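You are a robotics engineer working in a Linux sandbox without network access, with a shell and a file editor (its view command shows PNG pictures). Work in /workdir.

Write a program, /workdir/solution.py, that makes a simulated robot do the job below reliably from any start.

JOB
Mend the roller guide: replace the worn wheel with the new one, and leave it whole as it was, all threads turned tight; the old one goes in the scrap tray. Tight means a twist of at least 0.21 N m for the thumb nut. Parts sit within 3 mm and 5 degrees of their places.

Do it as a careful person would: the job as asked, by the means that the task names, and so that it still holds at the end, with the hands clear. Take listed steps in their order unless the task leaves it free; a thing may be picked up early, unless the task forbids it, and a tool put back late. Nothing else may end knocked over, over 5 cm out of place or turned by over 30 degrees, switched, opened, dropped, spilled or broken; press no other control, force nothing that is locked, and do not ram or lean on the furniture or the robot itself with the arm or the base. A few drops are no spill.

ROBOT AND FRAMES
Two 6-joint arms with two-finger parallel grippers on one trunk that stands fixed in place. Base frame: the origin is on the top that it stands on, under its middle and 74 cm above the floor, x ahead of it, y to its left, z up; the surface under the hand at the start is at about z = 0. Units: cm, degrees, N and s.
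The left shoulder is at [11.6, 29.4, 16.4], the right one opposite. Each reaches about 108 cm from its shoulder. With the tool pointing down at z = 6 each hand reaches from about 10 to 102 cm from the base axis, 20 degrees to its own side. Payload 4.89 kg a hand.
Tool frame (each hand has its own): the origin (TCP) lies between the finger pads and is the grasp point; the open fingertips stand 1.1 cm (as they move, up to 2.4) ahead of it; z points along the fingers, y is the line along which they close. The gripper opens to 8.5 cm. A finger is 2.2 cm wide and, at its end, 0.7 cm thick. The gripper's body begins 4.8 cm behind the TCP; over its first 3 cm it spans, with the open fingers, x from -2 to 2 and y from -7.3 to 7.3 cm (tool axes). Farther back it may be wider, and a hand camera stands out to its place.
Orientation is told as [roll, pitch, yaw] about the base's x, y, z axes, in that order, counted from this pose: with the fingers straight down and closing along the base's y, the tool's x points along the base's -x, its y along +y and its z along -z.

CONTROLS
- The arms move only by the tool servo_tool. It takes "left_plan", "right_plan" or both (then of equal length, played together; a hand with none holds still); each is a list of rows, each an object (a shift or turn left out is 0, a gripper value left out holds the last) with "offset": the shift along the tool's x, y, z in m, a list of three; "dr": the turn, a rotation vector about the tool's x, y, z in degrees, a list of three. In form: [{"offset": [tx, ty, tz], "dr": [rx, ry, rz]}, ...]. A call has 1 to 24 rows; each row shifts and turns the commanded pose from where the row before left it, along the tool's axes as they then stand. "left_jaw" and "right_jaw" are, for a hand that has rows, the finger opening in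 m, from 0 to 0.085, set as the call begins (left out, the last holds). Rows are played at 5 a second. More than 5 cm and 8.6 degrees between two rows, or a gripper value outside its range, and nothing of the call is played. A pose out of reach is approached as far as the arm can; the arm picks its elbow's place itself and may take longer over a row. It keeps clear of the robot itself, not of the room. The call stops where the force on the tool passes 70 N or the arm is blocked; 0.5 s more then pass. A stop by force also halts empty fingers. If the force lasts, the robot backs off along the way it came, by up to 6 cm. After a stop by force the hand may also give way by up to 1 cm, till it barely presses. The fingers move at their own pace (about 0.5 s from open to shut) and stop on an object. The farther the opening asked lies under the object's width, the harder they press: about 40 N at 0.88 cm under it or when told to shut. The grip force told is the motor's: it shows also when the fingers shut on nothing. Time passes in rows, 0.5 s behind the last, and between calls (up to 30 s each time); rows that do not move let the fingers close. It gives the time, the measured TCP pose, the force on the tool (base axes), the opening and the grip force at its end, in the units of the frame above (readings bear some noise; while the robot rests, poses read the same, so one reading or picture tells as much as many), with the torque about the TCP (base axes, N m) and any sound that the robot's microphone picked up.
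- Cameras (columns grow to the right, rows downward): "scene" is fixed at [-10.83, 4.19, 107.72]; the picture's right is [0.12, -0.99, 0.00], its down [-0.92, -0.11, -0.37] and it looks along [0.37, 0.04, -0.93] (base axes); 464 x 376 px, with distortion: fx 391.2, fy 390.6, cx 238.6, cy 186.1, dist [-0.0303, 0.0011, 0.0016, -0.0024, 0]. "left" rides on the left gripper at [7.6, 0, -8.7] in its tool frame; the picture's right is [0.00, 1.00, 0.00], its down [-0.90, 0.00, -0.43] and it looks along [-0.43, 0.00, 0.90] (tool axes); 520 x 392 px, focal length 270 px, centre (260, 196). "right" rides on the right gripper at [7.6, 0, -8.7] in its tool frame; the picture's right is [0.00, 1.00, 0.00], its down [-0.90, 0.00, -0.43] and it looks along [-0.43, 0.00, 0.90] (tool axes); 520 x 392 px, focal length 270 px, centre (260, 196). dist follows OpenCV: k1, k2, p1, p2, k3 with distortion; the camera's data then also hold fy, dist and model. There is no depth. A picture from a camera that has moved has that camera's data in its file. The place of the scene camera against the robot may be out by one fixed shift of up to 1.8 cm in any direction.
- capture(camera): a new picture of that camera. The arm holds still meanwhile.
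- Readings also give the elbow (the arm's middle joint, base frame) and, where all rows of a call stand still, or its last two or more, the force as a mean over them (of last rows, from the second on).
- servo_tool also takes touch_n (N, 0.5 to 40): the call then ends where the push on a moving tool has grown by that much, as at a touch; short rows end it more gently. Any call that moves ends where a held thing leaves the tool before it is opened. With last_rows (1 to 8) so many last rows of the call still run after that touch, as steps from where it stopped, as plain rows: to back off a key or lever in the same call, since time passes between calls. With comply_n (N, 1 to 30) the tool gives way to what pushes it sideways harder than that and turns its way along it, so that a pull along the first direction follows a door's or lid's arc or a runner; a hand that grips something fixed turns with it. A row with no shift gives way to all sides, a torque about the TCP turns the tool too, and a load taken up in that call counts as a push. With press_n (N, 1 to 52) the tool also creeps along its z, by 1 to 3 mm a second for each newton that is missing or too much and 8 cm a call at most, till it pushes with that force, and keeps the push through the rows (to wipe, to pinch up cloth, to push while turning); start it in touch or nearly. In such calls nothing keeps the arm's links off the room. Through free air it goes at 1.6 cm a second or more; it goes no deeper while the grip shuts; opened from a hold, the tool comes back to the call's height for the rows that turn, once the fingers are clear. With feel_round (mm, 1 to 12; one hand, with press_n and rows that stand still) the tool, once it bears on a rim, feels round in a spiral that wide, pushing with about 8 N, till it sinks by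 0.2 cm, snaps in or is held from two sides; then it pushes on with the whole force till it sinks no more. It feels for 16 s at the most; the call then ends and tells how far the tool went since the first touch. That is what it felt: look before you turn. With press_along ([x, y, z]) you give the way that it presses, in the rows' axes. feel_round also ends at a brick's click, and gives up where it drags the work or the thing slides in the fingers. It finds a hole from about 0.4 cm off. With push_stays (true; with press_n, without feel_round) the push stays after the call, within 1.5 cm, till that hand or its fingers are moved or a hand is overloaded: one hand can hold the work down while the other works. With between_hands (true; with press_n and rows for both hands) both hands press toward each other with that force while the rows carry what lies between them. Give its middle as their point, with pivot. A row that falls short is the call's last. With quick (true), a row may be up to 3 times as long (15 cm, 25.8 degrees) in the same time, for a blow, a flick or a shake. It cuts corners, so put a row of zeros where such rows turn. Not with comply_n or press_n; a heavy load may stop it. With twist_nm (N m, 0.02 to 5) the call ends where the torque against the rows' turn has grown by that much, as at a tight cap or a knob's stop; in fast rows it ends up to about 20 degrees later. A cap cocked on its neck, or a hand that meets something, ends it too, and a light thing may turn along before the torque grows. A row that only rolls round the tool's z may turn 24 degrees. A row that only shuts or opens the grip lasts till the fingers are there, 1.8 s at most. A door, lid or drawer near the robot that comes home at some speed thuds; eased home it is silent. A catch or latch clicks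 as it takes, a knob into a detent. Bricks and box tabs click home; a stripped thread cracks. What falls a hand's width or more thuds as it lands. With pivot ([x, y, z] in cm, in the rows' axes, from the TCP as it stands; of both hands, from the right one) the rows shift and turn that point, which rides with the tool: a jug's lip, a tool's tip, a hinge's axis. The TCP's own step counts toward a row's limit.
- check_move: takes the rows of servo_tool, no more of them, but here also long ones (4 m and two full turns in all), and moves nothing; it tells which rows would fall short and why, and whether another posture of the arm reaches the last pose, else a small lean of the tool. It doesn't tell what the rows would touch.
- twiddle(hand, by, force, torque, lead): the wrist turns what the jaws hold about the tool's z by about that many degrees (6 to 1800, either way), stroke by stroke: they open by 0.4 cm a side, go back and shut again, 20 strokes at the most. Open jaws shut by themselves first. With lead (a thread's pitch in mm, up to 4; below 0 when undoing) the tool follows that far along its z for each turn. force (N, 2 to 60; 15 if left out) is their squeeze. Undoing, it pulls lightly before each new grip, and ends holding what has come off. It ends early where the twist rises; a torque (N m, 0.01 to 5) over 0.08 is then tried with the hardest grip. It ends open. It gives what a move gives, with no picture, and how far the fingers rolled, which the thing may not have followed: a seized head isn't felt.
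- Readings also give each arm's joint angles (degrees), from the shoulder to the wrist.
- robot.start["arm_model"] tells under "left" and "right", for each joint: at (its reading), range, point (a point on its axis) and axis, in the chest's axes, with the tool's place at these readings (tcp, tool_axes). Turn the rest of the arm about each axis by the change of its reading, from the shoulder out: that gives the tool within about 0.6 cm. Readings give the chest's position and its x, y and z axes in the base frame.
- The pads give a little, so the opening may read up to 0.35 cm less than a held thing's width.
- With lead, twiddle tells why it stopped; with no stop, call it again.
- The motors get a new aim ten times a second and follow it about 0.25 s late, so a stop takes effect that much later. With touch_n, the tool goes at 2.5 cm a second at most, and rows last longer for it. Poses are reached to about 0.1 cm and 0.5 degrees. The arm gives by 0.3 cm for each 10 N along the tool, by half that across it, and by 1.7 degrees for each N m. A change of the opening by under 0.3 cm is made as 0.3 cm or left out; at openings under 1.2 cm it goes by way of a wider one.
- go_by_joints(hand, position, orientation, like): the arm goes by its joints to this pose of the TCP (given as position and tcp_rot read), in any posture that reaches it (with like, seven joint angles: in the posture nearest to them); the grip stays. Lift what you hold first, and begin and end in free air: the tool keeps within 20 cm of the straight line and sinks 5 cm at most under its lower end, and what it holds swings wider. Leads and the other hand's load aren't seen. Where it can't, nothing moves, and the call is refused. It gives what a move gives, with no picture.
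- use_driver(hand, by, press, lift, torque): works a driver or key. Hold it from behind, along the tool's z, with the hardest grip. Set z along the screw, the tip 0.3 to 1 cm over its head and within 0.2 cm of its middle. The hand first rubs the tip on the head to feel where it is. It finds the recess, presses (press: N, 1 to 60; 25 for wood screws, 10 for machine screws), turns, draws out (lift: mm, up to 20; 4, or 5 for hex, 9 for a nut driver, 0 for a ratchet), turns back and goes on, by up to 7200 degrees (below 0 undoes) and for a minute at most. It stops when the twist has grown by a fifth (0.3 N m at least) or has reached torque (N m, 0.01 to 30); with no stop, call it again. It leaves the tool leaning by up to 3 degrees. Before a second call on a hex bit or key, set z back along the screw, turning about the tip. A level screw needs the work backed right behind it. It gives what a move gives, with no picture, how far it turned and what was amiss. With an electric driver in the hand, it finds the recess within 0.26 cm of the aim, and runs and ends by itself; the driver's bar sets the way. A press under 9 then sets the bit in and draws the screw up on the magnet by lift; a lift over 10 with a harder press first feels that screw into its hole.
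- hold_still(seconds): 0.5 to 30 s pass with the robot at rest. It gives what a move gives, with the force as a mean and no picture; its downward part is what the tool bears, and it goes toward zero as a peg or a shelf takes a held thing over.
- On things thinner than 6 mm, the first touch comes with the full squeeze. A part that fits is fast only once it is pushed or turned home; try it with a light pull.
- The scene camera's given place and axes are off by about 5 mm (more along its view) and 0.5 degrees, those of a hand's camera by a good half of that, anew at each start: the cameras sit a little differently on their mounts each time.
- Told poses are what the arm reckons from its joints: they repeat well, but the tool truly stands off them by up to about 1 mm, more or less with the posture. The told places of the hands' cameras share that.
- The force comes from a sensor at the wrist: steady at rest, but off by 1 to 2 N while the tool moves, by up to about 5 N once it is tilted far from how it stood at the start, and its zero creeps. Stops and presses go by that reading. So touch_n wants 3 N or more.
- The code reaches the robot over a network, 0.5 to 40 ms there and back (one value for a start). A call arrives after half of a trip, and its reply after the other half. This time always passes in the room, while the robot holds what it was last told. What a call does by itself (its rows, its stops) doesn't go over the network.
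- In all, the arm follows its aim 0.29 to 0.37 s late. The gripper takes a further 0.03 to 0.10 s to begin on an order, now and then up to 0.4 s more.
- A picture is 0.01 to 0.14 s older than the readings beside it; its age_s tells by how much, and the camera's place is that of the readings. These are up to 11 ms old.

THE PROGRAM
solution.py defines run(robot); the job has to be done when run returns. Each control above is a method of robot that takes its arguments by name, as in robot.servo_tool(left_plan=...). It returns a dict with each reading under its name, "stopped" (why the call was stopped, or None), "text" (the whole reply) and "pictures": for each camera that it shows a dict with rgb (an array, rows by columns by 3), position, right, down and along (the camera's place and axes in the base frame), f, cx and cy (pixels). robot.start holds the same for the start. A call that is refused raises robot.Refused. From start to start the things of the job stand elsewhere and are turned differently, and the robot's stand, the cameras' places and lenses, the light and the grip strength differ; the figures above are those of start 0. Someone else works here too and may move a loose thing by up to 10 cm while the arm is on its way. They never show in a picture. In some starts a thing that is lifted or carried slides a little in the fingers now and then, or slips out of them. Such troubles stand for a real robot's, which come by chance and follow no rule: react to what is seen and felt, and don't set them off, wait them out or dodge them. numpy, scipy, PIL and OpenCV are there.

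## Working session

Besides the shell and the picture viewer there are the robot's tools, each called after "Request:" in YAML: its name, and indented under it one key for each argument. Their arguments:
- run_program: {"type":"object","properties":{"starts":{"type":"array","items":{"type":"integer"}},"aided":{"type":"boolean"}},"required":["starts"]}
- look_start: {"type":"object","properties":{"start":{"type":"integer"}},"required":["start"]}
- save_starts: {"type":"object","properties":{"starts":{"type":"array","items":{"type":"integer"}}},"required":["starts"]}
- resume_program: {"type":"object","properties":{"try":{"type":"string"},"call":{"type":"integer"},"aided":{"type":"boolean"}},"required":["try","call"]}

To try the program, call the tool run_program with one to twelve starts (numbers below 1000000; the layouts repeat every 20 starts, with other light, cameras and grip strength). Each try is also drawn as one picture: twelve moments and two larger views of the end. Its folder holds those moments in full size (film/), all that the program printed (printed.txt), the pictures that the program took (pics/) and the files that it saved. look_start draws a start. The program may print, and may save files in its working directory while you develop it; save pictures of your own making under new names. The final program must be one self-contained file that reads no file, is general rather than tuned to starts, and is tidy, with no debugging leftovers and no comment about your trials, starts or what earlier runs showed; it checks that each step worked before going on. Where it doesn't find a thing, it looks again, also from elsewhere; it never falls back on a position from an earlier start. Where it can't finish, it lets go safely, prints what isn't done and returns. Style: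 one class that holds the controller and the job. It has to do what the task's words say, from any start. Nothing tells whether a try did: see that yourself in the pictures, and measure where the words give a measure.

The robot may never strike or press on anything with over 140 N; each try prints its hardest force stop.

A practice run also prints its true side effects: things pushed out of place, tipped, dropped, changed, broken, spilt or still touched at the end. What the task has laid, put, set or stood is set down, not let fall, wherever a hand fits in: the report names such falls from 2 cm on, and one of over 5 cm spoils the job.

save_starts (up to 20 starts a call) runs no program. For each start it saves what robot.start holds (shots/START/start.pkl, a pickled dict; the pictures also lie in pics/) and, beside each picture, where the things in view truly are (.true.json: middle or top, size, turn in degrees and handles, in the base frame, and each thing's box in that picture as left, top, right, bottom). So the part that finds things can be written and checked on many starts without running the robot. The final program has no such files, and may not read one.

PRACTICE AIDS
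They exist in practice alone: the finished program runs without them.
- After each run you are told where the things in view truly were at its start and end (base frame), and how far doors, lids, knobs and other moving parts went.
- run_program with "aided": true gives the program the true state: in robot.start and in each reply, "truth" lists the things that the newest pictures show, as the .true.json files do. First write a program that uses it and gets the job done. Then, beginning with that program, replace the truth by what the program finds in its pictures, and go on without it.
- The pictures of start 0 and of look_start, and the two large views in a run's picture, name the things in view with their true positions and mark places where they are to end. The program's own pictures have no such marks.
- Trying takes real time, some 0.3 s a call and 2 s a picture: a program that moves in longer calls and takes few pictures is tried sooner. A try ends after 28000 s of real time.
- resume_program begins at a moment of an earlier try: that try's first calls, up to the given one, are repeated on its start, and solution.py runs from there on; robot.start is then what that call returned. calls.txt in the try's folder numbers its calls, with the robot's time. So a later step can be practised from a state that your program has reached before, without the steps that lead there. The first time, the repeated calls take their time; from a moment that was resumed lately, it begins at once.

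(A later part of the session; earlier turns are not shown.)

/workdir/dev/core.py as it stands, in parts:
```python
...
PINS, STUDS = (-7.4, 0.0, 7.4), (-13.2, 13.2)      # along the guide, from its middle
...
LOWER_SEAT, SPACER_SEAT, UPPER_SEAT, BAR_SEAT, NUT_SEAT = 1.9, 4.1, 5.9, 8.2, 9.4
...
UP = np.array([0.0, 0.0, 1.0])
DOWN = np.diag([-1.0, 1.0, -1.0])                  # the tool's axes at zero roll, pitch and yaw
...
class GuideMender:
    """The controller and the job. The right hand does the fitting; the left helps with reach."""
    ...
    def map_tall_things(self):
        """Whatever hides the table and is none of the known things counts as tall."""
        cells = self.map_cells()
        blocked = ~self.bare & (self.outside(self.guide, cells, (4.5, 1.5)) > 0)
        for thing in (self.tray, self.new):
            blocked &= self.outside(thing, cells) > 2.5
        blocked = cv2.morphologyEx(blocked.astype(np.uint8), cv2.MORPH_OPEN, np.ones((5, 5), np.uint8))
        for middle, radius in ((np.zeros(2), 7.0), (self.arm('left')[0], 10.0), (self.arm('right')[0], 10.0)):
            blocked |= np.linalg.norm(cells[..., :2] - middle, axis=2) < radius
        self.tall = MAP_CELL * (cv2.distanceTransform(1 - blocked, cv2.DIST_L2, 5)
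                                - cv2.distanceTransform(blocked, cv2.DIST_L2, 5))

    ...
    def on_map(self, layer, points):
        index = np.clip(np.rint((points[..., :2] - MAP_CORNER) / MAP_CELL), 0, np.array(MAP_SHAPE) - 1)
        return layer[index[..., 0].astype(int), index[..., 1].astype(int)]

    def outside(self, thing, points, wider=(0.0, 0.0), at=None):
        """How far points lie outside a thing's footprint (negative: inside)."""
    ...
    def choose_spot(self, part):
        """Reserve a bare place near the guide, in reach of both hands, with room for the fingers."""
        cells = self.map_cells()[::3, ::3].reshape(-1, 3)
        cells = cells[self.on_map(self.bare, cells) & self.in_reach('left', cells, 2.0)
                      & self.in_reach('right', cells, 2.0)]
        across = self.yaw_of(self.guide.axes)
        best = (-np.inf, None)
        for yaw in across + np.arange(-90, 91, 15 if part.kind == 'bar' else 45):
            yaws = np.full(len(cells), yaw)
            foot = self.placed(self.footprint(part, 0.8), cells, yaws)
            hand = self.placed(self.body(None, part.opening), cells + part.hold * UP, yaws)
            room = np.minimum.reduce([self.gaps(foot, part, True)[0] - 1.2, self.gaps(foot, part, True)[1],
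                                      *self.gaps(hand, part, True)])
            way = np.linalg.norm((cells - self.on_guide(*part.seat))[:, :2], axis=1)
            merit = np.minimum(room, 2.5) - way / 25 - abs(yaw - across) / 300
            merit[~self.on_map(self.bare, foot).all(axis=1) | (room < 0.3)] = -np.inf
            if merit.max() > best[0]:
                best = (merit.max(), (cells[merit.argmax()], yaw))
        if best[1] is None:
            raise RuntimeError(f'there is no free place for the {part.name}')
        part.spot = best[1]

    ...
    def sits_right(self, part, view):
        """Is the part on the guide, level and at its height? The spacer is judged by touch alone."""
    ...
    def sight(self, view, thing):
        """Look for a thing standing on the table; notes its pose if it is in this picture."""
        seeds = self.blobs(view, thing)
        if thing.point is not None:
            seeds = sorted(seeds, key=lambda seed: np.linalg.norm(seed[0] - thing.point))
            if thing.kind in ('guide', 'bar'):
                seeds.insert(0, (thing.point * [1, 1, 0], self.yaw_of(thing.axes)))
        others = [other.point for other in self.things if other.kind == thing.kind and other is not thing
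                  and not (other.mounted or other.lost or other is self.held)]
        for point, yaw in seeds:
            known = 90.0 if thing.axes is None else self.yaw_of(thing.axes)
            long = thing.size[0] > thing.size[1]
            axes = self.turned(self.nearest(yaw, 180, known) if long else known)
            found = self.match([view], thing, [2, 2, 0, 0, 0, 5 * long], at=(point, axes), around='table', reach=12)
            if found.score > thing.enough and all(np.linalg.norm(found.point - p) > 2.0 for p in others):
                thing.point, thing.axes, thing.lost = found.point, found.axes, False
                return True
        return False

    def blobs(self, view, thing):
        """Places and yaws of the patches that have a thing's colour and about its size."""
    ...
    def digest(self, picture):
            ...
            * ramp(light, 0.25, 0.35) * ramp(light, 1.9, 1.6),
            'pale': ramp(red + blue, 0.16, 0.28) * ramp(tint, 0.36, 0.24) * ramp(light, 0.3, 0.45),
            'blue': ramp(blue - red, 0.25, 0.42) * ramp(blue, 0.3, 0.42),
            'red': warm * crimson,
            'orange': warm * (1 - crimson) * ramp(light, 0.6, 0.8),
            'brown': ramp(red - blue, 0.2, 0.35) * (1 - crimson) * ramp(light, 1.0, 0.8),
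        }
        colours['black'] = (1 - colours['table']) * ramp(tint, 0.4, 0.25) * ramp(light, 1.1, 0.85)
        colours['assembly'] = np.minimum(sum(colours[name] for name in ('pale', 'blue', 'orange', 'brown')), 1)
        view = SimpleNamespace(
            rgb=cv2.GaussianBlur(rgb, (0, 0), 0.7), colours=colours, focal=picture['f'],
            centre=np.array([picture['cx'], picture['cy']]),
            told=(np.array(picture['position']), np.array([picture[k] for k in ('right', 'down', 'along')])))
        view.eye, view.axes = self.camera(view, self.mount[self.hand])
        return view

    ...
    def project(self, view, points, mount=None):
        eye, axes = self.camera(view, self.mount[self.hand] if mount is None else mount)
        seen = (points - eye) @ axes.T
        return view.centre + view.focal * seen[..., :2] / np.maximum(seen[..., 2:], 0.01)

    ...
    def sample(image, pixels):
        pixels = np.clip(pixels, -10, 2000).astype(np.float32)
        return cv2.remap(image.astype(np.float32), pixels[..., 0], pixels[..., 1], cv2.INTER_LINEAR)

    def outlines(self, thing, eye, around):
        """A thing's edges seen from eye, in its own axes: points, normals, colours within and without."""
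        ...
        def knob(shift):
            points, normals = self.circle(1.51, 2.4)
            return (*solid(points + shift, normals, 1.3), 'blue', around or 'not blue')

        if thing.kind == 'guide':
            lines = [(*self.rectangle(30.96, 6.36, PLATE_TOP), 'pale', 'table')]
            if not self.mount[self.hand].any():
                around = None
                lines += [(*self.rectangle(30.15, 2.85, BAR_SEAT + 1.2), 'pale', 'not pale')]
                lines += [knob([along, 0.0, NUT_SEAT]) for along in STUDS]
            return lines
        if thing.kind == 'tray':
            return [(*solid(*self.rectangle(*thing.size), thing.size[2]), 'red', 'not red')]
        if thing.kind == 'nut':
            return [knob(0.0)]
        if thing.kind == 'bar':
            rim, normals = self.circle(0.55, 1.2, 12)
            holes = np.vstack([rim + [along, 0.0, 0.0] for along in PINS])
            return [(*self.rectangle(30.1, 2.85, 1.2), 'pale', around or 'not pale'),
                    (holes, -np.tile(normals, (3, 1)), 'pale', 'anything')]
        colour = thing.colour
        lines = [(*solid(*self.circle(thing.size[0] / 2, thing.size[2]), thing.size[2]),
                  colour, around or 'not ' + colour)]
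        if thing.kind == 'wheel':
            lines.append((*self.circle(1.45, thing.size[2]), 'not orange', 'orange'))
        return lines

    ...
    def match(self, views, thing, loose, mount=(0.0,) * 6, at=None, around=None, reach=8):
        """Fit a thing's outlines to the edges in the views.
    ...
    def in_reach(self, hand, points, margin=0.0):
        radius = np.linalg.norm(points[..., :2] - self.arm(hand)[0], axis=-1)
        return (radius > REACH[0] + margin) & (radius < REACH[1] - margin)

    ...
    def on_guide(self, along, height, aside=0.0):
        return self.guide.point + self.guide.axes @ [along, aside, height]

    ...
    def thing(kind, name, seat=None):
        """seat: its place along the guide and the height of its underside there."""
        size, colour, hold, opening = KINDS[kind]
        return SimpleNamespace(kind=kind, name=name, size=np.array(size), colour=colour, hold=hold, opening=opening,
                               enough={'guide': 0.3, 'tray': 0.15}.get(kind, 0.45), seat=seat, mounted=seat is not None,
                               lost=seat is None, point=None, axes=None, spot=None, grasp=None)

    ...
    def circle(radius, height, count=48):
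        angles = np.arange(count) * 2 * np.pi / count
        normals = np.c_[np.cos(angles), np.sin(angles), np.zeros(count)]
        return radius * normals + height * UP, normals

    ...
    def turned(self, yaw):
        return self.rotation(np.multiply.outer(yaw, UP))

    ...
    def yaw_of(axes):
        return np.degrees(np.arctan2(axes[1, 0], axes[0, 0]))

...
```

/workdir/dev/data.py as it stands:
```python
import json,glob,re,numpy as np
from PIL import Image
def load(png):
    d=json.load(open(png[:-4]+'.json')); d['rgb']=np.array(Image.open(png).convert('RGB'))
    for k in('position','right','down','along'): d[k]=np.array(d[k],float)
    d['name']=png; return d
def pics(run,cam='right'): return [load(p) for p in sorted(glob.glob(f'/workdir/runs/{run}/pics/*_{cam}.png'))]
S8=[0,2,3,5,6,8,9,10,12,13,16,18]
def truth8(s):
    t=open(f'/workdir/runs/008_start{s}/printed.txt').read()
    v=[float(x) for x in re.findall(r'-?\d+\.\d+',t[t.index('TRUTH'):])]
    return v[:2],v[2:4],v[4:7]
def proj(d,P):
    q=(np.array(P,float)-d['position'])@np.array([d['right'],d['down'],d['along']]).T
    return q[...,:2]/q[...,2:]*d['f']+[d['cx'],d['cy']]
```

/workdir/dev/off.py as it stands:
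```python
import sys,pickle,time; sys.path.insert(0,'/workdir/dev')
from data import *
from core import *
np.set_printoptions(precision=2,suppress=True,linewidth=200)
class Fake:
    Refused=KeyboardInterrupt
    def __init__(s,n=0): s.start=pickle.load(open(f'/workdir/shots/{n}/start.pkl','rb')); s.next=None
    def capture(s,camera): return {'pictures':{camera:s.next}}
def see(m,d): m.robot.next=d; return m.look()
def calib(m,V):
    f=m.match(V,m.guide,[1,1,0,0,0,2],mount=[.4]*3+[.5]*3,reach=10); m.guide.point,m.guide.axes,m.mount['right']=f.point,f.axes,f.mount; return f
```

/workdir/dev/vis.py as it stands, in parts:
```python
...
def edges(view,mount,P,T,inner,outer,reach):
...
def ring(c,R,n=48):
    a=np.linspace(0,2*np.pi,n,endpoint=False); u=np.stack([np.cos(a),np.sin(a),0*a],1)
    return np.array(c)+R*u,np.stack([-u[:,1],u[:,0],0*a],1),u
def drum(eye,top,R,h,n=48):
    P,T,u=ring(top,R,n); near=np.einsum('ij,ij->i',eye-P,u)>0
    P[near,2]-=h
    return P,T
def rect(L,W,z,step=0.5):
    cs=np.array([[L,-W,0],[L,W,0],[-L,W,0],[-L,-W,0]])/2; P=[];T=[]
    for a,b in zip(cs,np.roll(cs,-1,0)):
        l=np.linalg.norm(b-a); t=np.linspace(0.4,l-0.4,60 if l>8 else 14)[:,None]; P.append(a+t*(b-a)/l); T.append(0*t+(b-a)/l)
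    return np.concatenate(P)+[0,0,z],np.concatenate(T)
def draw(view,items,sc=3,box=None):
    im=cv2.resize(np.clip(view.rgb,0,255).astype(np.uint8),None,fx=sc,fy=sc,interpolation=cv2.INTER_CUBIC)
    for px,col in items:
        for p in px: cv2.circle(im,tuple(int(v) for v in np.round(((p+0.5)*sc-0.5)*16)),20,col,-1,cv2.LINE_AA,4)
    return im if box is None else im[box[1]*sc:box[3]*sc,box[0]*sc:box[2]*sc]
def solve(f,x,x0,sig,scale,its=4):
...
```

View /workdir/dev/m.png

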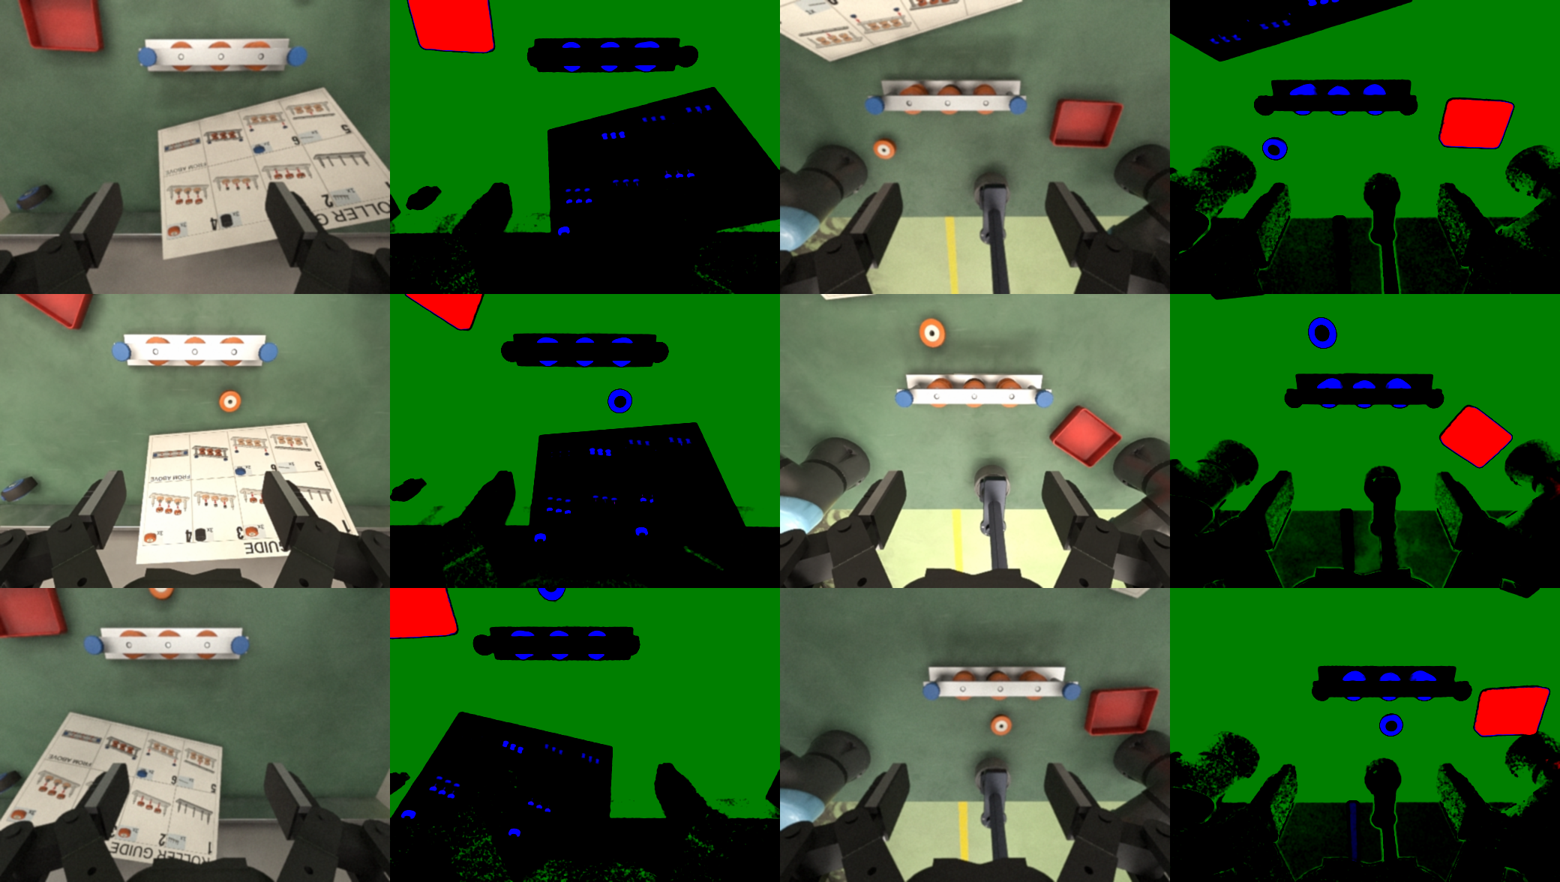

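```bash
cd /workdir/dev; cat > t4.py <<'E'
from off import *
ims=[]
for s in S8:
    m=GuideMender(Fake(s)); P=pics(f'008_start{s}')[1:]; g,w,t=truth8(s)
    V=[see(m,d) for d in P[:2]]; o=[]
    for i,v in enumerate(V):
        for p,y in m.blobs(v,m.guide):
            f=m.match([v],m.guide,[2,2,0,0,0,5],at=(p,m.turned(y)),around='table',reach=12); o.append(((p[:2]-g[:2]).round(1).tolist(),(f.point[:2]-g[:2]).round(1).tolist(),round((m.yaw_of(f.axes))%180-90),round(float(f.score),2)))
        o.append('|')
        if (s,i) in((5,1),(6,1),(16,0),(16,1)): ims.append(np.hstack([v.rgb,255*np.dstack([v.colours['assembly'],v.colours['table']*.5,v.colours['blue']])]).astype(np.uint8)[:220])
    print(s,*o)
Image.fromarray(np.hstack([np.vstack(ims[::2]),np.vstack(ims[1::2])])).save('m.png')
E
python t4.py
```

```text
0 ([-0.2, 0.4], [-0.2, -0.2], 0, 0.65) | ([-22.3, 33.5], [-22.1, 33.6], 20, 0.03) ([0.5, 1.0], [-0.1, 0.3], 0, 0.61) ([12.1, 8.5], [12.9, 9.5], 3, 0.02) |
2 ([-0.8, 0.1], [-0.4, -0.0], 0, 0.53) | ([-57.9, -48.0], [-59.0, -47.0], -45, 0.04) ([-42.6, -5.9], [-39.7, -6.6], 90, 0.24) ([0.4, -0.3], [0.1, -0.4], 0, 0.49) |
3 ([-0.6, -0.1], [-0.2, -0.1], 0, 0.67) | ([0.4, 0.4], [0.2, 0.3], 0, 0.56) |
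5 ([0.4, 0.4], [0.1, -0.2], 0, 0.64) | ([-52.9, -48.6], [-55.9, -49.9], -39, 0.06) ([-16.6, 32.8], [-17.3, 32.5], 20, 0.03) |
6 ([38.7, -58.9], [39.1, -54.7], 53, 0.08) ([-0.8, 0.5], [-0.4, -0.1], 0, 0.65) | ([-41.8, -10.6], [-40.9, -10.6], -86, 0.15) |
8 ([-0.3, 0.4], [0.0, -0.2], 0, 0.68) | ([0.1, 1.2], [-0.1, 0.5], 0, 0.61) |
9 ([72.9, -44.1], [73.1, -44.9], 33, 0.01) ([58.8, 34.3], [58.7, 34.4], -52, 0.02) ([0.1, -0.2], [0.2, -0.3], 0, 0.54) | ([-37.1, -5.1], [-35.9, -6.4], 90, 0.2) ([-21.7, -46.9], [-20.0, -47.5], -46, 0.02) ([0.4, 0.2], [-0.3, 0.3], 1, 0.49) |
10 ([51.2, -57.8], [47.6, -59.7], 2, 0.1) ([-0.0, 0.5], [0.1, -0.1], 0, 0.64) | ([-56.7, 41.3], [-58.1, 41.4], 37, 0.09) ([-55.8, -53.6], [-56.1, -52.6], -35, 0.08) ([-20.8, 33.5], [-20.6, 32.7], 27, 0.06) ([0.4, 0.9], [-0.2, 0.2], 0, 0.62) |
12 ([-0.3, -0.9], [-0.6, -0.3], 0, 0.59) | ([-55.1, 56.8], [-55.4, 54.0], 35, 0.07) ([1.2, -0.2], [0.5, 0.3], 0, 0.66) |
13 ([0.0, -0.1], [0.2, -0.2], 0, 0.54) | ([-51.4, 43.8], [-55.6, 47.5], 42, 0.03) ([-52.4, -42.5], [-55.0, -42.8], -36, 0.08) ([-37.5, -5.3], [-36.0, -5.8], -88, 0.16) ([-28.9, -44.7], [-27.9, -45.3], -66, 0.02) ([-20.0, 38.3], [-19.5, 37.9], 24, 0.05) ([0.8, 0.2], [0.1, 0.0], 0, 0.51) |
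16 ([52.0, -24.3], [52.5, -25.2], -90, 0.07) | ([-60.1, -29.3], [-62.1, -29.5], -39, 0.08) |
18 ([54.6, 39.1], [55.3, 37.8], -59, 0.06) ([54.2, -26.7], [53.7, -27.3], 52, 0.02) ([-0.2, -0.8], [-0.0, -0.2], 0, 0.55) | ([-58.2, 51.8], [-59.2, 50.6], 70, 0.04) ([-51.0, -38.6], [-52.8, -38.7], -35, 0.07) ([-36.4, -0.5], [-35.9, -1.2], 90, 0.18) ([-21.6, -41.7], [-24.0, -41.6], -57, 0.02) ([-20.9, 42.8], [-22.2, 42.4], 19, 0.02) ([0.7, -0.6], [0.2, -0.1], 0, 0.54) |
```

View /workdir/dev/m.png

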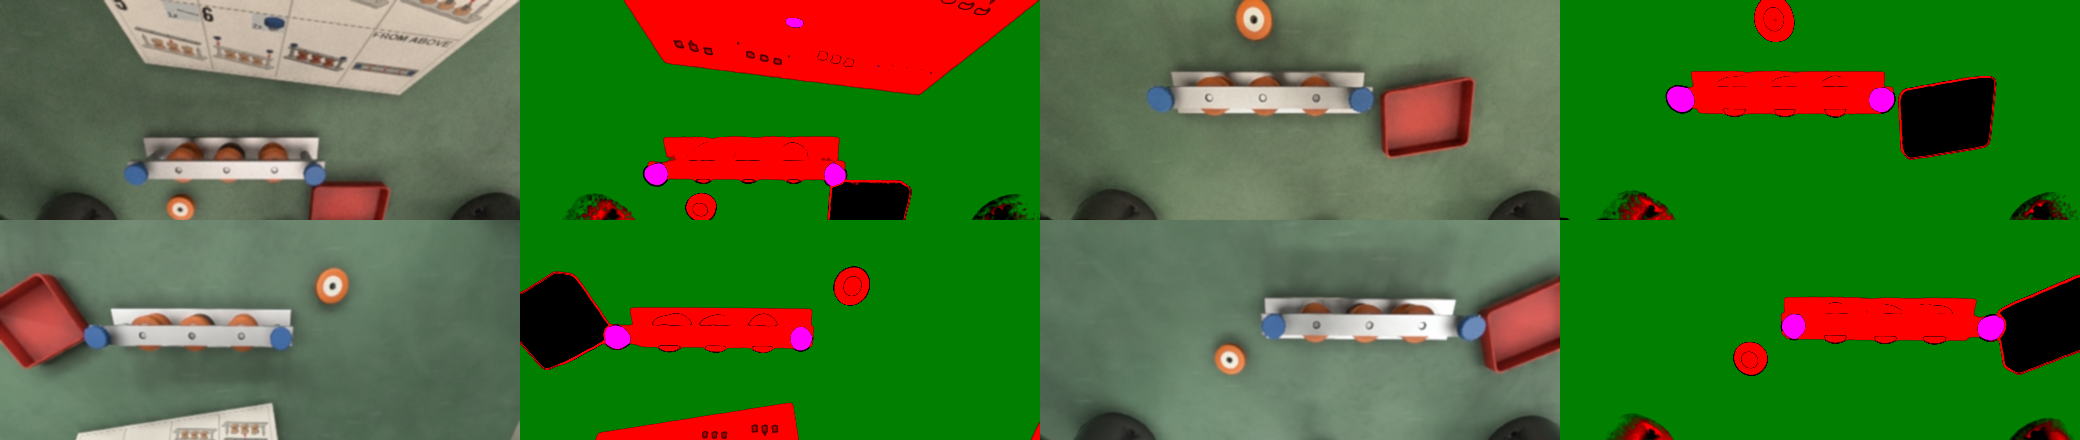

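```bash
cd /workdir/dev; python - <<'E'
s=open('core.py').read()
s=s.replace("""        colours['assembly'] = np.minimum(sum(colours[name] for name in ('pale', 'blue', 'orange', 'brown')), 1)
""","""        colours['assembly'] = np.minimum(sum(colours[name] for name in ('pale', 'blue', 'orange', 'brown')),
                                         1 - cv2.dilate(colours['red'], np.ones((9, 9), np.uint8)))
""")
s=s.replace("""            if found.score > thing.enough and all(""","""            if thing is self.guide:
                rims = np.vstack([self.circle(2.2, UPPER_SEAT + 2.2)[0] + [along, 0, 0] for along in PINS])
                pixels = self.project(view, found.point + rims @ found.axes.T)[None]
                found.score *= self.sample(view.colours['orange'], pixels).mean() > 0.1
            if found.score > thing.enough and all(""")
open('core.py','w').write(s)
E
python t3.py | grep -v '^   ' | cut -c1-150
```

```text
0 [[-0.2, -0.2], [-0.1, 0.3], [-0.0, -0.6], [-0.4, 0.4], None, [-0.2, 0.5]] cal 0.53 [-0.06  0.01] 90.02 [1.   0.26 1.   1.   0.96 1.01]
2 [[-0.4, -0.0], [0.1, -0.4], [-0.1, 0.4], [-0.2, -0.0], None, [0.3, -0.3]] cal 0.52 [-0.1  -0.09] 89.84 [1.   0.19 1.12 1.   0.95 1.09]
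3 [[-0.2, -0.1], [0.2, 0.3], [-0.2, -0.3], [-0.1, 0.9], [-0.2, -0.2], [0.2, 0.3]] cal 0.54 [0.02 0.05] 89.94 [1.   0.34 1.04 0.98 1.   1.12]
5 [[0.1, -0.2], [-0.0, 0.2], None, [-0.3, 0.6], None, [0.1, 0.2]] cal 0.54 [0.05 0.03] 89.87 [1.   0.26 1.18 0.98 1.   1.18]
6 [[-0.4, -0.1], [0.4, -0.1], [-0.1, 0.3], [-0.1, 0.3], [-0.5, -0.1], [0.4, 0.0]] cal 0.52 [-0.04 -0.01] 90.15 [1.   0.27 1.02 1.   0.97 1.08]
8 [[0.0, -0.2], [-0.1, 0.5], [0.4, -0.4], [0.3, 0.2], [-0.0, -0.1], [-0.2, 0.5]] cal 0.54 [-0.03  0.12] 89.95 [1.   0.21 1.14 0.99 1.   1.12]
9 [[0.2, -0.3], [-0.3, 0.3], [0.6, -0.3], [-0.3, 0.8], [-0.1, -0.4], [-0.5, 0.1]] cal 0.54 [-0.06  0.01] 90.11 [1.04 0.31 1.   1.   0.95 1.1 ]
10 [[0.1, -0.1], [-0.2, 0.2], [0.5, -0.0], [0.3, 0.2], None, [-0.1, 0.2]] cal 0.53 [-0.01  0.08] 89.85 [1.   0.29 1.03 1.   0.97 1.04]
12 [[-0.6, -0.3], [0.5, 0.3], [-0.3, -0.8], [0.3, -0.1], [-0.4, -0.2], [0.7, 0.5]] cal 0.54 [0.   0.09] 89.95 [1.   0.28 1.06 0.97 1.01 1.  ]
13 [[0.2, -0.2], [0.1, 0.0], None, [-0.0, 0.2], [0.1, -0.2], [0.0, 0.0]] cal 0.53 [0.09 0.05] 89.86 [1.   0.28 1.06 1.01 0.9  1.  ]
16 [[0.4, -0.2], [-0.4, 0.4], [0.3, -0.3], [-0.4, 0.1], [0.6, -0.4], [-0.2, 0.2]] cal 0.55 [ 0.06 -0.07] 90.02 [1.02 0.21 1.   0.93 1.   1.09]
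18 [[-0.0, -0.2], [0.2, -0.1], [-0.2, -0.3], [-0.4, 0.3], None, [0.3, 0.2]] cal 0.55 [ 0.   -0.03] 89.70 [1.   0.25 1.02 1.04 0.99 1.  ]
```

View /workdir/dev/m.png

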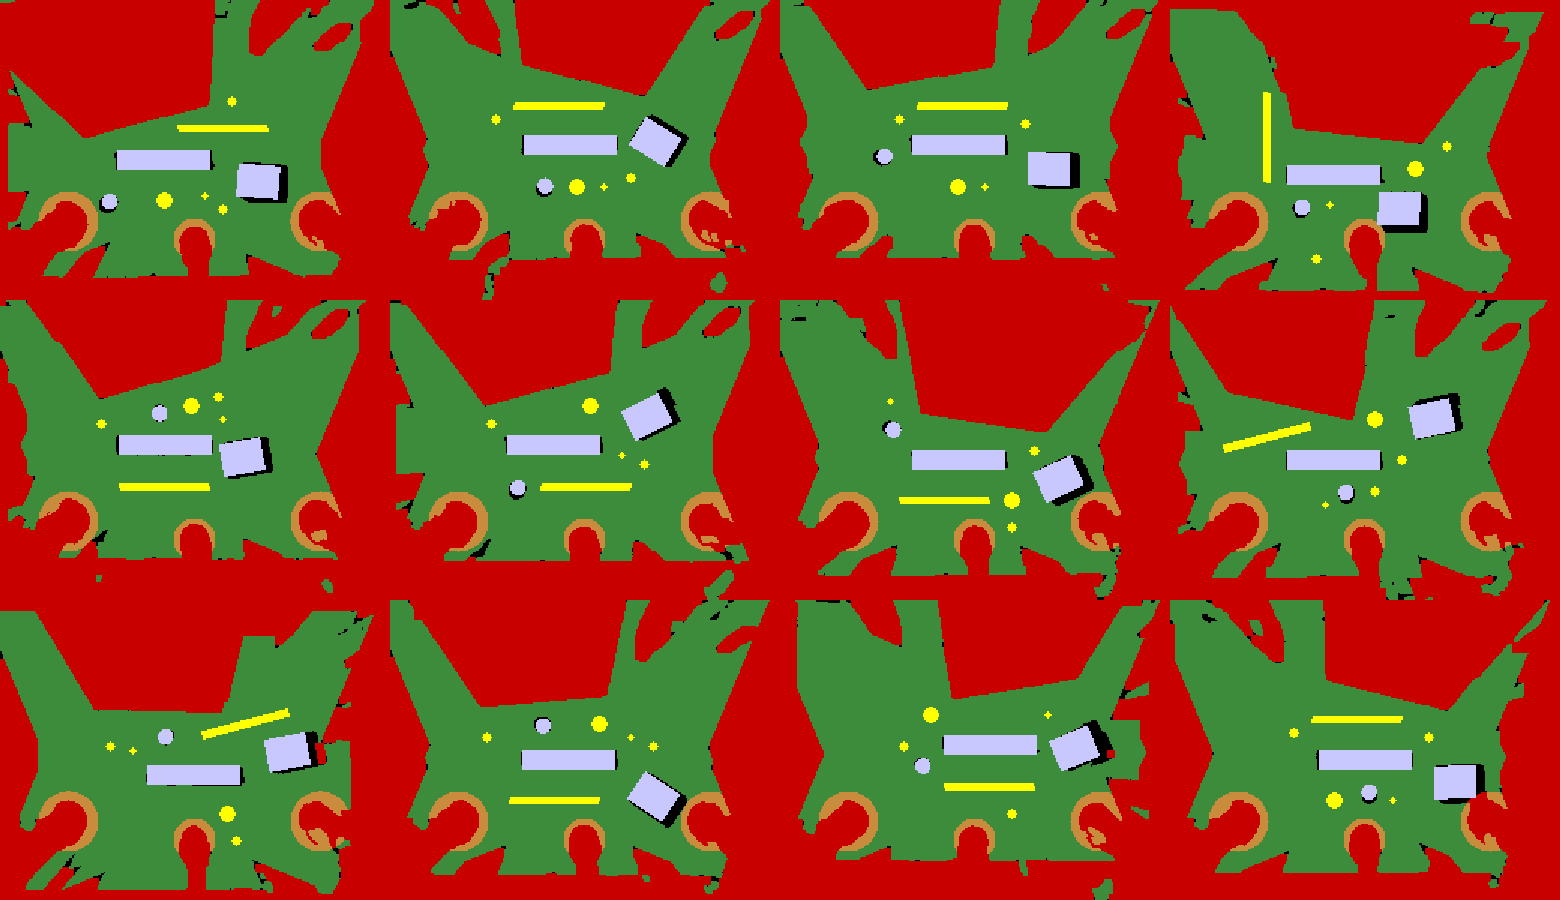

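```bash
cd /workdir/dev; python - <<'E'
s=open('core.py').read()
s=s.replace("blocked &= self.outside(thing, cells) > 2.5","blocked &= self.outside(thing, cells) > 1.3 * thing.size[2]")
s=s.replace("""        cells = cells[self.on_map(self.bare, cells) & self.in_reach('left', cells, 2.0)
                      & self.in_reach('right', cells, 2.0)]""","""        cells = cells[self.on_map(self.bare, cells) & (cells[:, 0] > 9.0)
                      & self.in_reach('left', cells, 2.0) & self.in_reach('right', cells, 2.0)]""")
open('core.py','w').write(s)
E
cat > t4.py <<'E'
from off import *
for sel in ((0,1,2,7,4,6),(2,7,4,6),(2,3,5,7,4,6)):
  R=[]
  for s in S8:
    m=GuideMender(Fake(s)); P=pics(f'008_start{s}')[1:]; g,w,t=truth8(s)
    m.sight(see(m,P[0]),m.guide); f=calib(m,[see(m,P[i]) for i in sel]); r=[m.yaw_of(f.axes)-90]
    for i,nut in((6,m.nuts[0]),(7,m.nuts[1])):
        q=m.match([see(m,P[i])],nut,[.5,.5,0,0,0,0],at=(m.on_guide(*nut.seat),f.axes)); r+=list((q.point-m.on_guide(*nut.seat))[:2])
    for i in (2,4):
        q=m.match([see(m,P[i])],m.guide,[2,2,0,0,0,5]); r+=[*(q.point-f.point)[:2],m.yaw_of(q.axes)-m.yaw_of(f.axes)]
    R.append(r)
  np.set_printoptions(precision=3); print(sel,'\n',np.mean(R,0),'\n',np.std(R,0))
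E
python t4.py; grep -n "nut \[\|wheel \[\|bar \[\|spacer \[" ../runs/005_start7/printed.txt | cut -c1-70 | tail -32 | tr '\n' ';'
```

```text
(0, 1, 2, 7, 4, 6) 
 [-0.063  0.017  0.022  0.004 -0.034 -0.011 -0.006 -0.005 -0.011 -0.009  0.036] 
 [0.12  0.012 0.019 0.011 0.027 0.021 0.01  0.071 0.013 0.01  0.044]
(2, 7, 4, 6) 
 [-0.071  0.014  0.016  0.004 -0.025 -0.003 -0.008  0.007 -0.022 -0.003  0.049] 
 [0.091 0.011 0.013 0.009 0.024 0.011 0.01  0.067 0.009 0.013 0.044]
(2, 3, 5, 7, 4, 6) 
 [-0.011  0.016  0.02   0.001 -0.029 -0.009 -0.01   0.006 -0.016 -0.001  0.048] 
 [0.066 0.013 0.016 0.012 0.025 0.019 0.011 0.071 0.009 0.011 0.045]
83:    thumb nut [31.5, 18.2, 10.6] -90.0 0;84:    thumb nut [31.5, -8.2, 11.6] -12.0 0;92:    thumb nut [31.5, 18.2, 10.6] -90.0 0;93:    thumb nut [22.1, -14.9, 1.2] -41.0 0;119:    thumb nut [31.5, 18.2, 11.1] 110.0 0;120:    thumb nut [22.1, -14.9, 1.2] -41.0 0;127:    thumb nut [31.5, 18.2, 11.2] 69.0 0;128:    thumb nut [22.1, -14.9, 1.2] -41.0 0;135:    thumb nut [31.5, 18.2, 11.3] 29.0 0;136:    thumb nut [22.1, -14.9, 1.2] -41.0 0;143:    thumb nut [31.5, 18.2, 11.6] -11.0 0;144:    thumb nut [22.1, -14.9, 1.2] -41.0 0;152:    thumb nut [14.9, -13.0, 1.2] -41.0 0;153:    thumb nut [22.1, -14.9, 1.2] -41.0 0;162:    tie bar [31.5, 5.0, 16.0] -90.0 0;168:    tie bar [20.5, 7.1, 0.6] -90.0 0;175:    wheel [31.5, 12.4, 3.0] -90.0 0;176:    wheel [31.5, 12.4, 7.0] -90.0 0;177:    wheel [42.5, 22.4, 1.1] 74.0 0;178:    wheel [31.6, 5.0, 16.3] -91.0 1;179:    wheel [31.4, -2.4, 3.0] -90.0 0;180:    wheel [31.4, -2.4, 7.0] -90.0 0;186:    wheel [31.5, 12.4, 3.0] -90.0 0;187:    wheel [31.5, 12.4, 7.0] -90.0 0;188:    wheel [42.5, 22.4, 1.1] 74.0 0;189:    wheel [13.0, 15.0, 1.1] -4.0 0;190:    wheel [31.4, -2.4, 3.0] -90.0 0;191:    wheel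 [31.4, -2.4, 7.0] -90.0 0;198:    black spacer [31.5, 5.0, 16.1] -90.0 1;204:    black spacer [14.0, -4.0, 0.9] 0.0 0;211:    worn wheel [31.5, 5.0, 16.3] -90.0 1;217:    worn wheel [33.5, -24.2, 1.5] -90.0 0;
```

```bash
cd /workdir/dev; cat > t5.py <<'E'
from off import *
from vis import draw
m=GuideMender(Fake(7)); D={int(d['name'].split('/')[-1][:3]):d for d in pics('005_start7')}
def tool(d):
    y=d['right']; z=-0.43*d['down']+0.903*d['along']; z/=np.linalg.norm(z); x=np.cross(y,z); R=np.array([x,y,z]).T
    return d['position']-R@[7.64,0,-8.67],R
m.guide.point=np.array([31.5,5,0]); m.guide.axes=m.turned(90.)
f=calib(m,[see(m,D[i]) for i in (34,36,39,41,45,121)]); print(f.point,f.mount,f.score)
K={k:m.thing(k,k,(0,0)) for k in ('wheel','spacer','worn wheel','nut','bar')}
ims=[]
def show(v,th,f):
    it=[(m.project(v,f.point+L[0]@f.axes.T),(255,255,0)) for L in m.outlines(th,(v.eye-f.point)@f.axes,None)]
    c=m.project(v,f.point+UP).astype(int).clip(70,[450,322]); ims.append(draw(v,it,2,(c[0]-70,c[1]-70,c[0]+70,c[1]+70)))
print('table')
for i,k,tr in ((116,'nut',(22.1,-14.9)),(186,'nut',(14.9,-13)),(208,'bar',(20.5,7.1)),(266,'bar',(20.5,7.1)),(227,'wheel',(13,15)),(245,'spacer',(14,-4)),(266,'spacer',(14,-4)),(269,'spacer',(14,-4))):
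    th=K[k]; v=see(m,D[i]); th.point=np.array([tr[0]+.3,tr[1]-.3,0]); th.axes=m.turned(90.); th.mounted=False
    ok=m.sight(v,th); f=m.match([v],th,[.5,.5,0,0,0,2*(k=='bar')],around='table'); print(i,k,ok,len(m.blobs(v,th)),f.point[:2]-tr,round(f.score,2),round(m.yaw_of(f.axes),2)); show(v,th,f)
print('held')
for i,k,h in ((105,'nut',3.26),(108,'nut',3.26),(111,'nut',3.26),(178,'nut',3.26),(181,'nut',3.26),(197,'bar',2.6),(201,'bar',2.6),(204,'bar',2.6),(216,'wheel',2.87),(219,'wheel',2.87),(222,'wheel',2.87),(234,'spacer',2.92),(237,'spacer',2.92),(241,'spacer',2.92)):
    th=K[k]; v=see(m,D[i]); p,R=tool(D[i]); at=(p+R@[0,0,h],R@DOWN)
    f=m.match([v],th,[0.2,0.1,0.6,0,3,0],at=at,reach=12); f2=m.match([v],th,[0.2,0.1,0,0,0,0],at=at,reach=12)
    print(i,k,at[1].T@(f.point-at[0]),Rotation.from_matrix(at[1].T@f.axes).as_rotvec(degrees=True)[1].round(1),round(f.score,2),'| fixed',(at[1].T@(f2.point-at[0]))[:2],round(f2.score,2)); show(v,th,f)
print('seated')
for i,k,seat in ((41,'bar',(0,8.2)),(36,'bar',(0,8.2)),(189,'bar',(0,8.2)),(41,'nut',(13.2,9.4)),(41,'nut',(-13.2,9.4)),(36,'nut',(13.2,9.4)),(266,'wheel',(7.4,5.9)),(271,'wheel',(-7.4,5.9)),(211,'wheel',(0,5.9))):
    th=K[k]; th.seat=seat; v=see(m,D[i]); m.sight(v,m.guide); ok=m.sits_right(th,v); f=m.last_check; print(i,k,ok,f.point-th.point,np.degrees(np.arccos(f.axes[2,2])).round(2),round(f.score,2))
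ims+=[0*ims[0]]*2
Image.fromarray(np.vstack([np.hstack(ims[i:i+6]) for i in range(0,24,6)])).save('m.png')
E
python t5.py
```

```text
[31.42  4.91  0.  ] [ 0.04 -0.03 -0.41  0.23 -0.09 -0.19] 0.495018115942029
table
116 nut True 1 [-0.1  -0.08] 0.94 90.0
186 nut True 2 [-0.01 -0.1 ] 0.96 90.0
208 bar True 1 [-0.08 -0.07] 0.8 89.82
266 bar True 0 [-0.03 -0.13] 0.87 89.83
227 wheel True 1 [-0.08 -0.09] 0.64 90.0
245 spacer True 1 [-0.06 -0.08] 0.96 90.0
266 spacer True 1 [-0.18 -0.08] 0.65 90.0
269 spacer True 1 [-0.1  -0.09] 0.98 90.0
held
105 nut [ 0.09  0.01 -0.32] 0.5 0.83 | fixed [-0.09  0.02] 0.46
108 nut [ 0.06  0.02 -0.27] 0.6 0.79 | fixed [-0.1   0.04] 0.52
111 nut [ 0.05  0.02 -0.26] -0.1 0.58 | fixed [-0.11  0.06] 0.5
178 nut [ 0.13  0.01 -0.31] 1.0 0.75 | fixed [-0.03  0.05] 0.48
181 nut [ 0.08  0.02 -0.24] 0.6 0.65 | fixed [-0.04  0.05] 0.46
197 bar [-0.04  0.01 -0.01] 0.0 0.51 | fixed [-0.04  0.01] 0.51
201 bar [-0.02  0.01 -0.04] -0.0 0.51 | fixed [-0.05  0.01] 0.52
204 bar [-0.04  0.01 -0.02] 0.1 0.56 | fixed [-0.04  0.01] 0.59
216 wheel [ 0.17  0.03 -0.05] -4.4 0.53 | fixed [-0.05  0.06] 0.3
219 wheel [ 0.23  0.02 -0.43] -0.9 0.46 | fixed [-0.05  0.04] 0.35
222 wheel [ 0.2   0.01 -0.43] 1.4 0.58 | fixed [-0.    0.01] 0.53
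234 spacer [-0.46 -0.03  0.02] 0.6 0.29 | fixed [-0.45 -0.01] 0.29
237 spacer [ 0.43  0.   -0.55] -0.7 0.83 | fixed [ 0.13 -0.  ] 0.42
241 spacer [ 0.18 -0.01 -0.19] -0.3 0.69 | fixed [0.06 0.03] 0.62
seated
41 bar True [0.03 0.04 0.04] 0.01 0.72
36 bar True [0.03 0.01 0.05] 0.05 0.77
189 bar True [0.05 0.03 0.06] 0.14 0.9
41 nut True [ 0.06  0.05 -0.06] 0.0 0.98
41 nut True [ 0.02  0.02 -0.02] 0.0 1.0
36 nut True [ 0.02 -0.    0.03] 0.0 0.98
266 wheel True [-0.02  0.04 -0.22] 0.0 0.64
271 wheel True [-0.03  0.02 -0.11] nan 0.6
211 wheel True [-0.01  0.07  0.02] 0.0 0.56/workdir/dev/t5.py:25: RuntimeWarning: invalid value encountered in arccos
  th=K[k]; th.seat=seat; v=see(m,D[i]); m.sight(v,m.guide); ok=m.sits_right(th,v); f=m.last_check; print(i,k,ok,f.point-th.point,np.degrees(np.arccos(f.axes[2,2])).round(2),round(f.score,2))
```

View /workdir/dev/m.png

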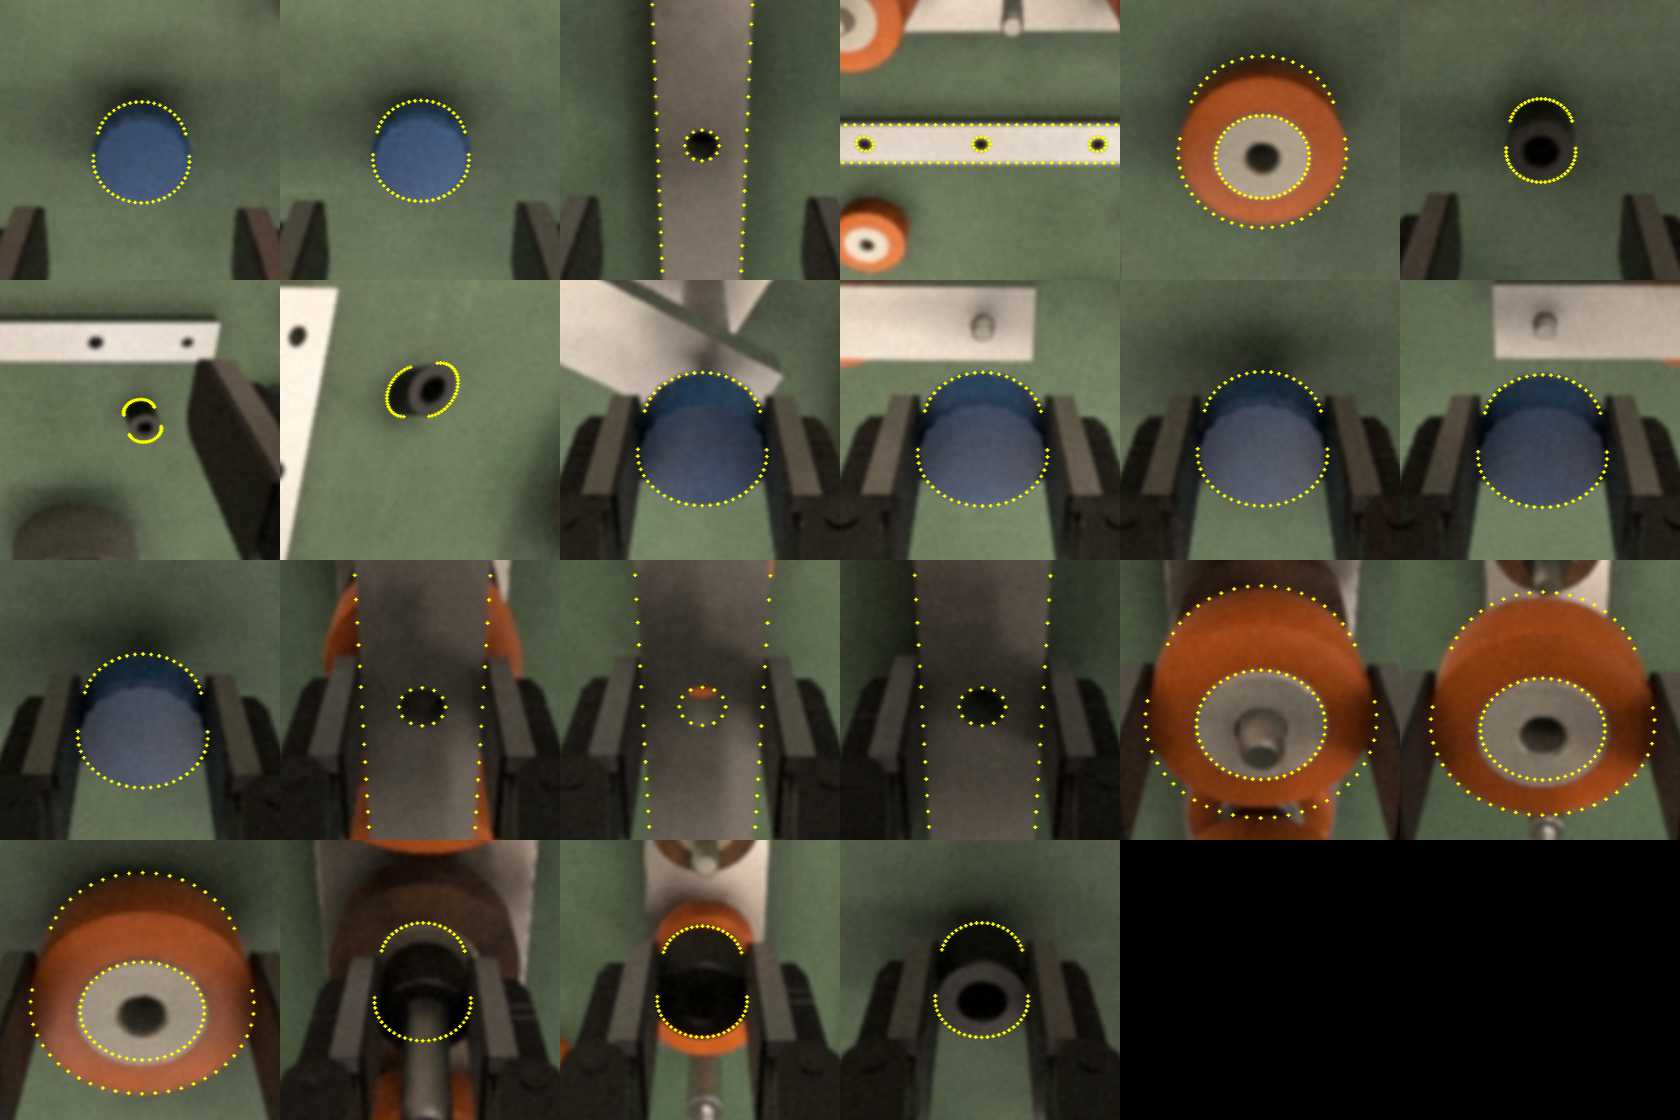

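```bash
cd /workdir/dev; cat > t6.py <<'E'
from off import *
import vis
from vis import solve,drum,ring,rect
np.set_printoptions(precision=3)
def run(gam):
    out={'wheel':[],'nut':[],'plate':[],'bar':[]}
    for s in S8:
        m=GuideMender(Fake(s)); P=pics(f'008_start{s}')[1:]; g,w,t=truth8(s)
        def sv(d):
            v=see(m,d)
            if gam!=1: v.rgb=cv2.GaussianBlur(((d['rgb']/255.)**gam*400).astype(np.float32),(0,0),.7)
            return v
        m.sight(sv(P[0]),m.guide); f=calib(m,[sv(P[i]) for i in (2,3,5,7,4,6)]); V=[sv(d) for d in P]
        def fit(V,shape,x,sig):
            x0=x.copy()
            for reach in (6,3,2):
                O=[]
                for v in V:
                    for k,(Pn,T,i,o) in enumerate(shape(v,x)):
                        px,n,pts=m.edges(v,m.mount['right'],Pn,T,i,o,reach); idx=np.array([np.flatnonzero((Pn==p).all(1))[0] for p in pts],int); O.append((v,k,px,n,idx))
                fn=lambda x: np.concatenate([((m.project(v,shape(v,x)[k][0][idx])-px)*n).sum(1) for v,k,px,n,idx in O])
                x=solve(fn,x,x0,sig,reach/4,2)
            return np.r_[x,np.median(abs(fn(x)))]
        if len(P)>8:
            sh=lambda v,x:[(*drum(v.eye,[x[0],x[1],2.2-x[3]],x[2],2.2-x[3]-x[4]),'orange','table'),(*ring([x[0],x[1],x[6]],x[5])[:2],'not orange','orange')]
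            out['wheel'].append(fit(V[2:],sh,np.array([*w,2.55,.1,.1,1.45,2.2]),np.array([.5,.5,.2,.3,.3,.2,.3]))[2:])
        c=m.on_guide(-13.2,0)
        sh=lambda v,x:[(*drum(v.eye,[x[0],x[1],x[4]],x[2],x[4]-x[3]),'blue','not blue')]
        out['nut'].append(fit(V[2:8],sh,np.array([*c[:2],1.5,10.5,11.8]),np.array([.5,.5,.2,.3,.3]))[2:])
        for k,x,o in (('plate',[31,6.4,1.4],'table'),('bar',[30,2.8,9.4],'not pale')):
            def sh(v,x): Pn,T=rect(*x); return [(Pn@f.axes.T+f.point,T@f.axes.T,'pale',o)]
            out[k].append(fit(V[2:8],sh,np.array(x,float),np.array([.3,.3,.3])))
    for k,v in out.items(): print(gam,k,np.mean(v,0),np.std(v,0))
run(1); run(2.2)
E
python t6.py
```

```text
1 wheel [2.554 0.103 0.347 1.499 2.229 0.183] [0.011 0.036 0.072 0.011 0.034 0.045]
1 nut [ 1.546 10.535 11.716  0.256] [0.008 0.018 0.028 0.022]
1 plate [31.017  6.36   1.348  0.218] [0.027 0.02  0.023 0.027]
1 bar [30.113  2.845  9.451  0.12 ] [0.026 0.01  0.009 0.019]
2.2 wheel [2.535 0.111 0.294 1.479 2.237 0.213] [0.011 0.038 0.089 0.009 0.041 0.048]
2.2 nut [ 1.546 10.521 11.709  0.279] [0.008 0.017 0.024 0.031]
2.2 plate [31.054  6.339  1.319  0.245] [0.025 0.017 0.023 0.027]
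2.2 bar [30.151  2.828  9.446  0.113] [0.018 0.003 0.006 0.012]
```

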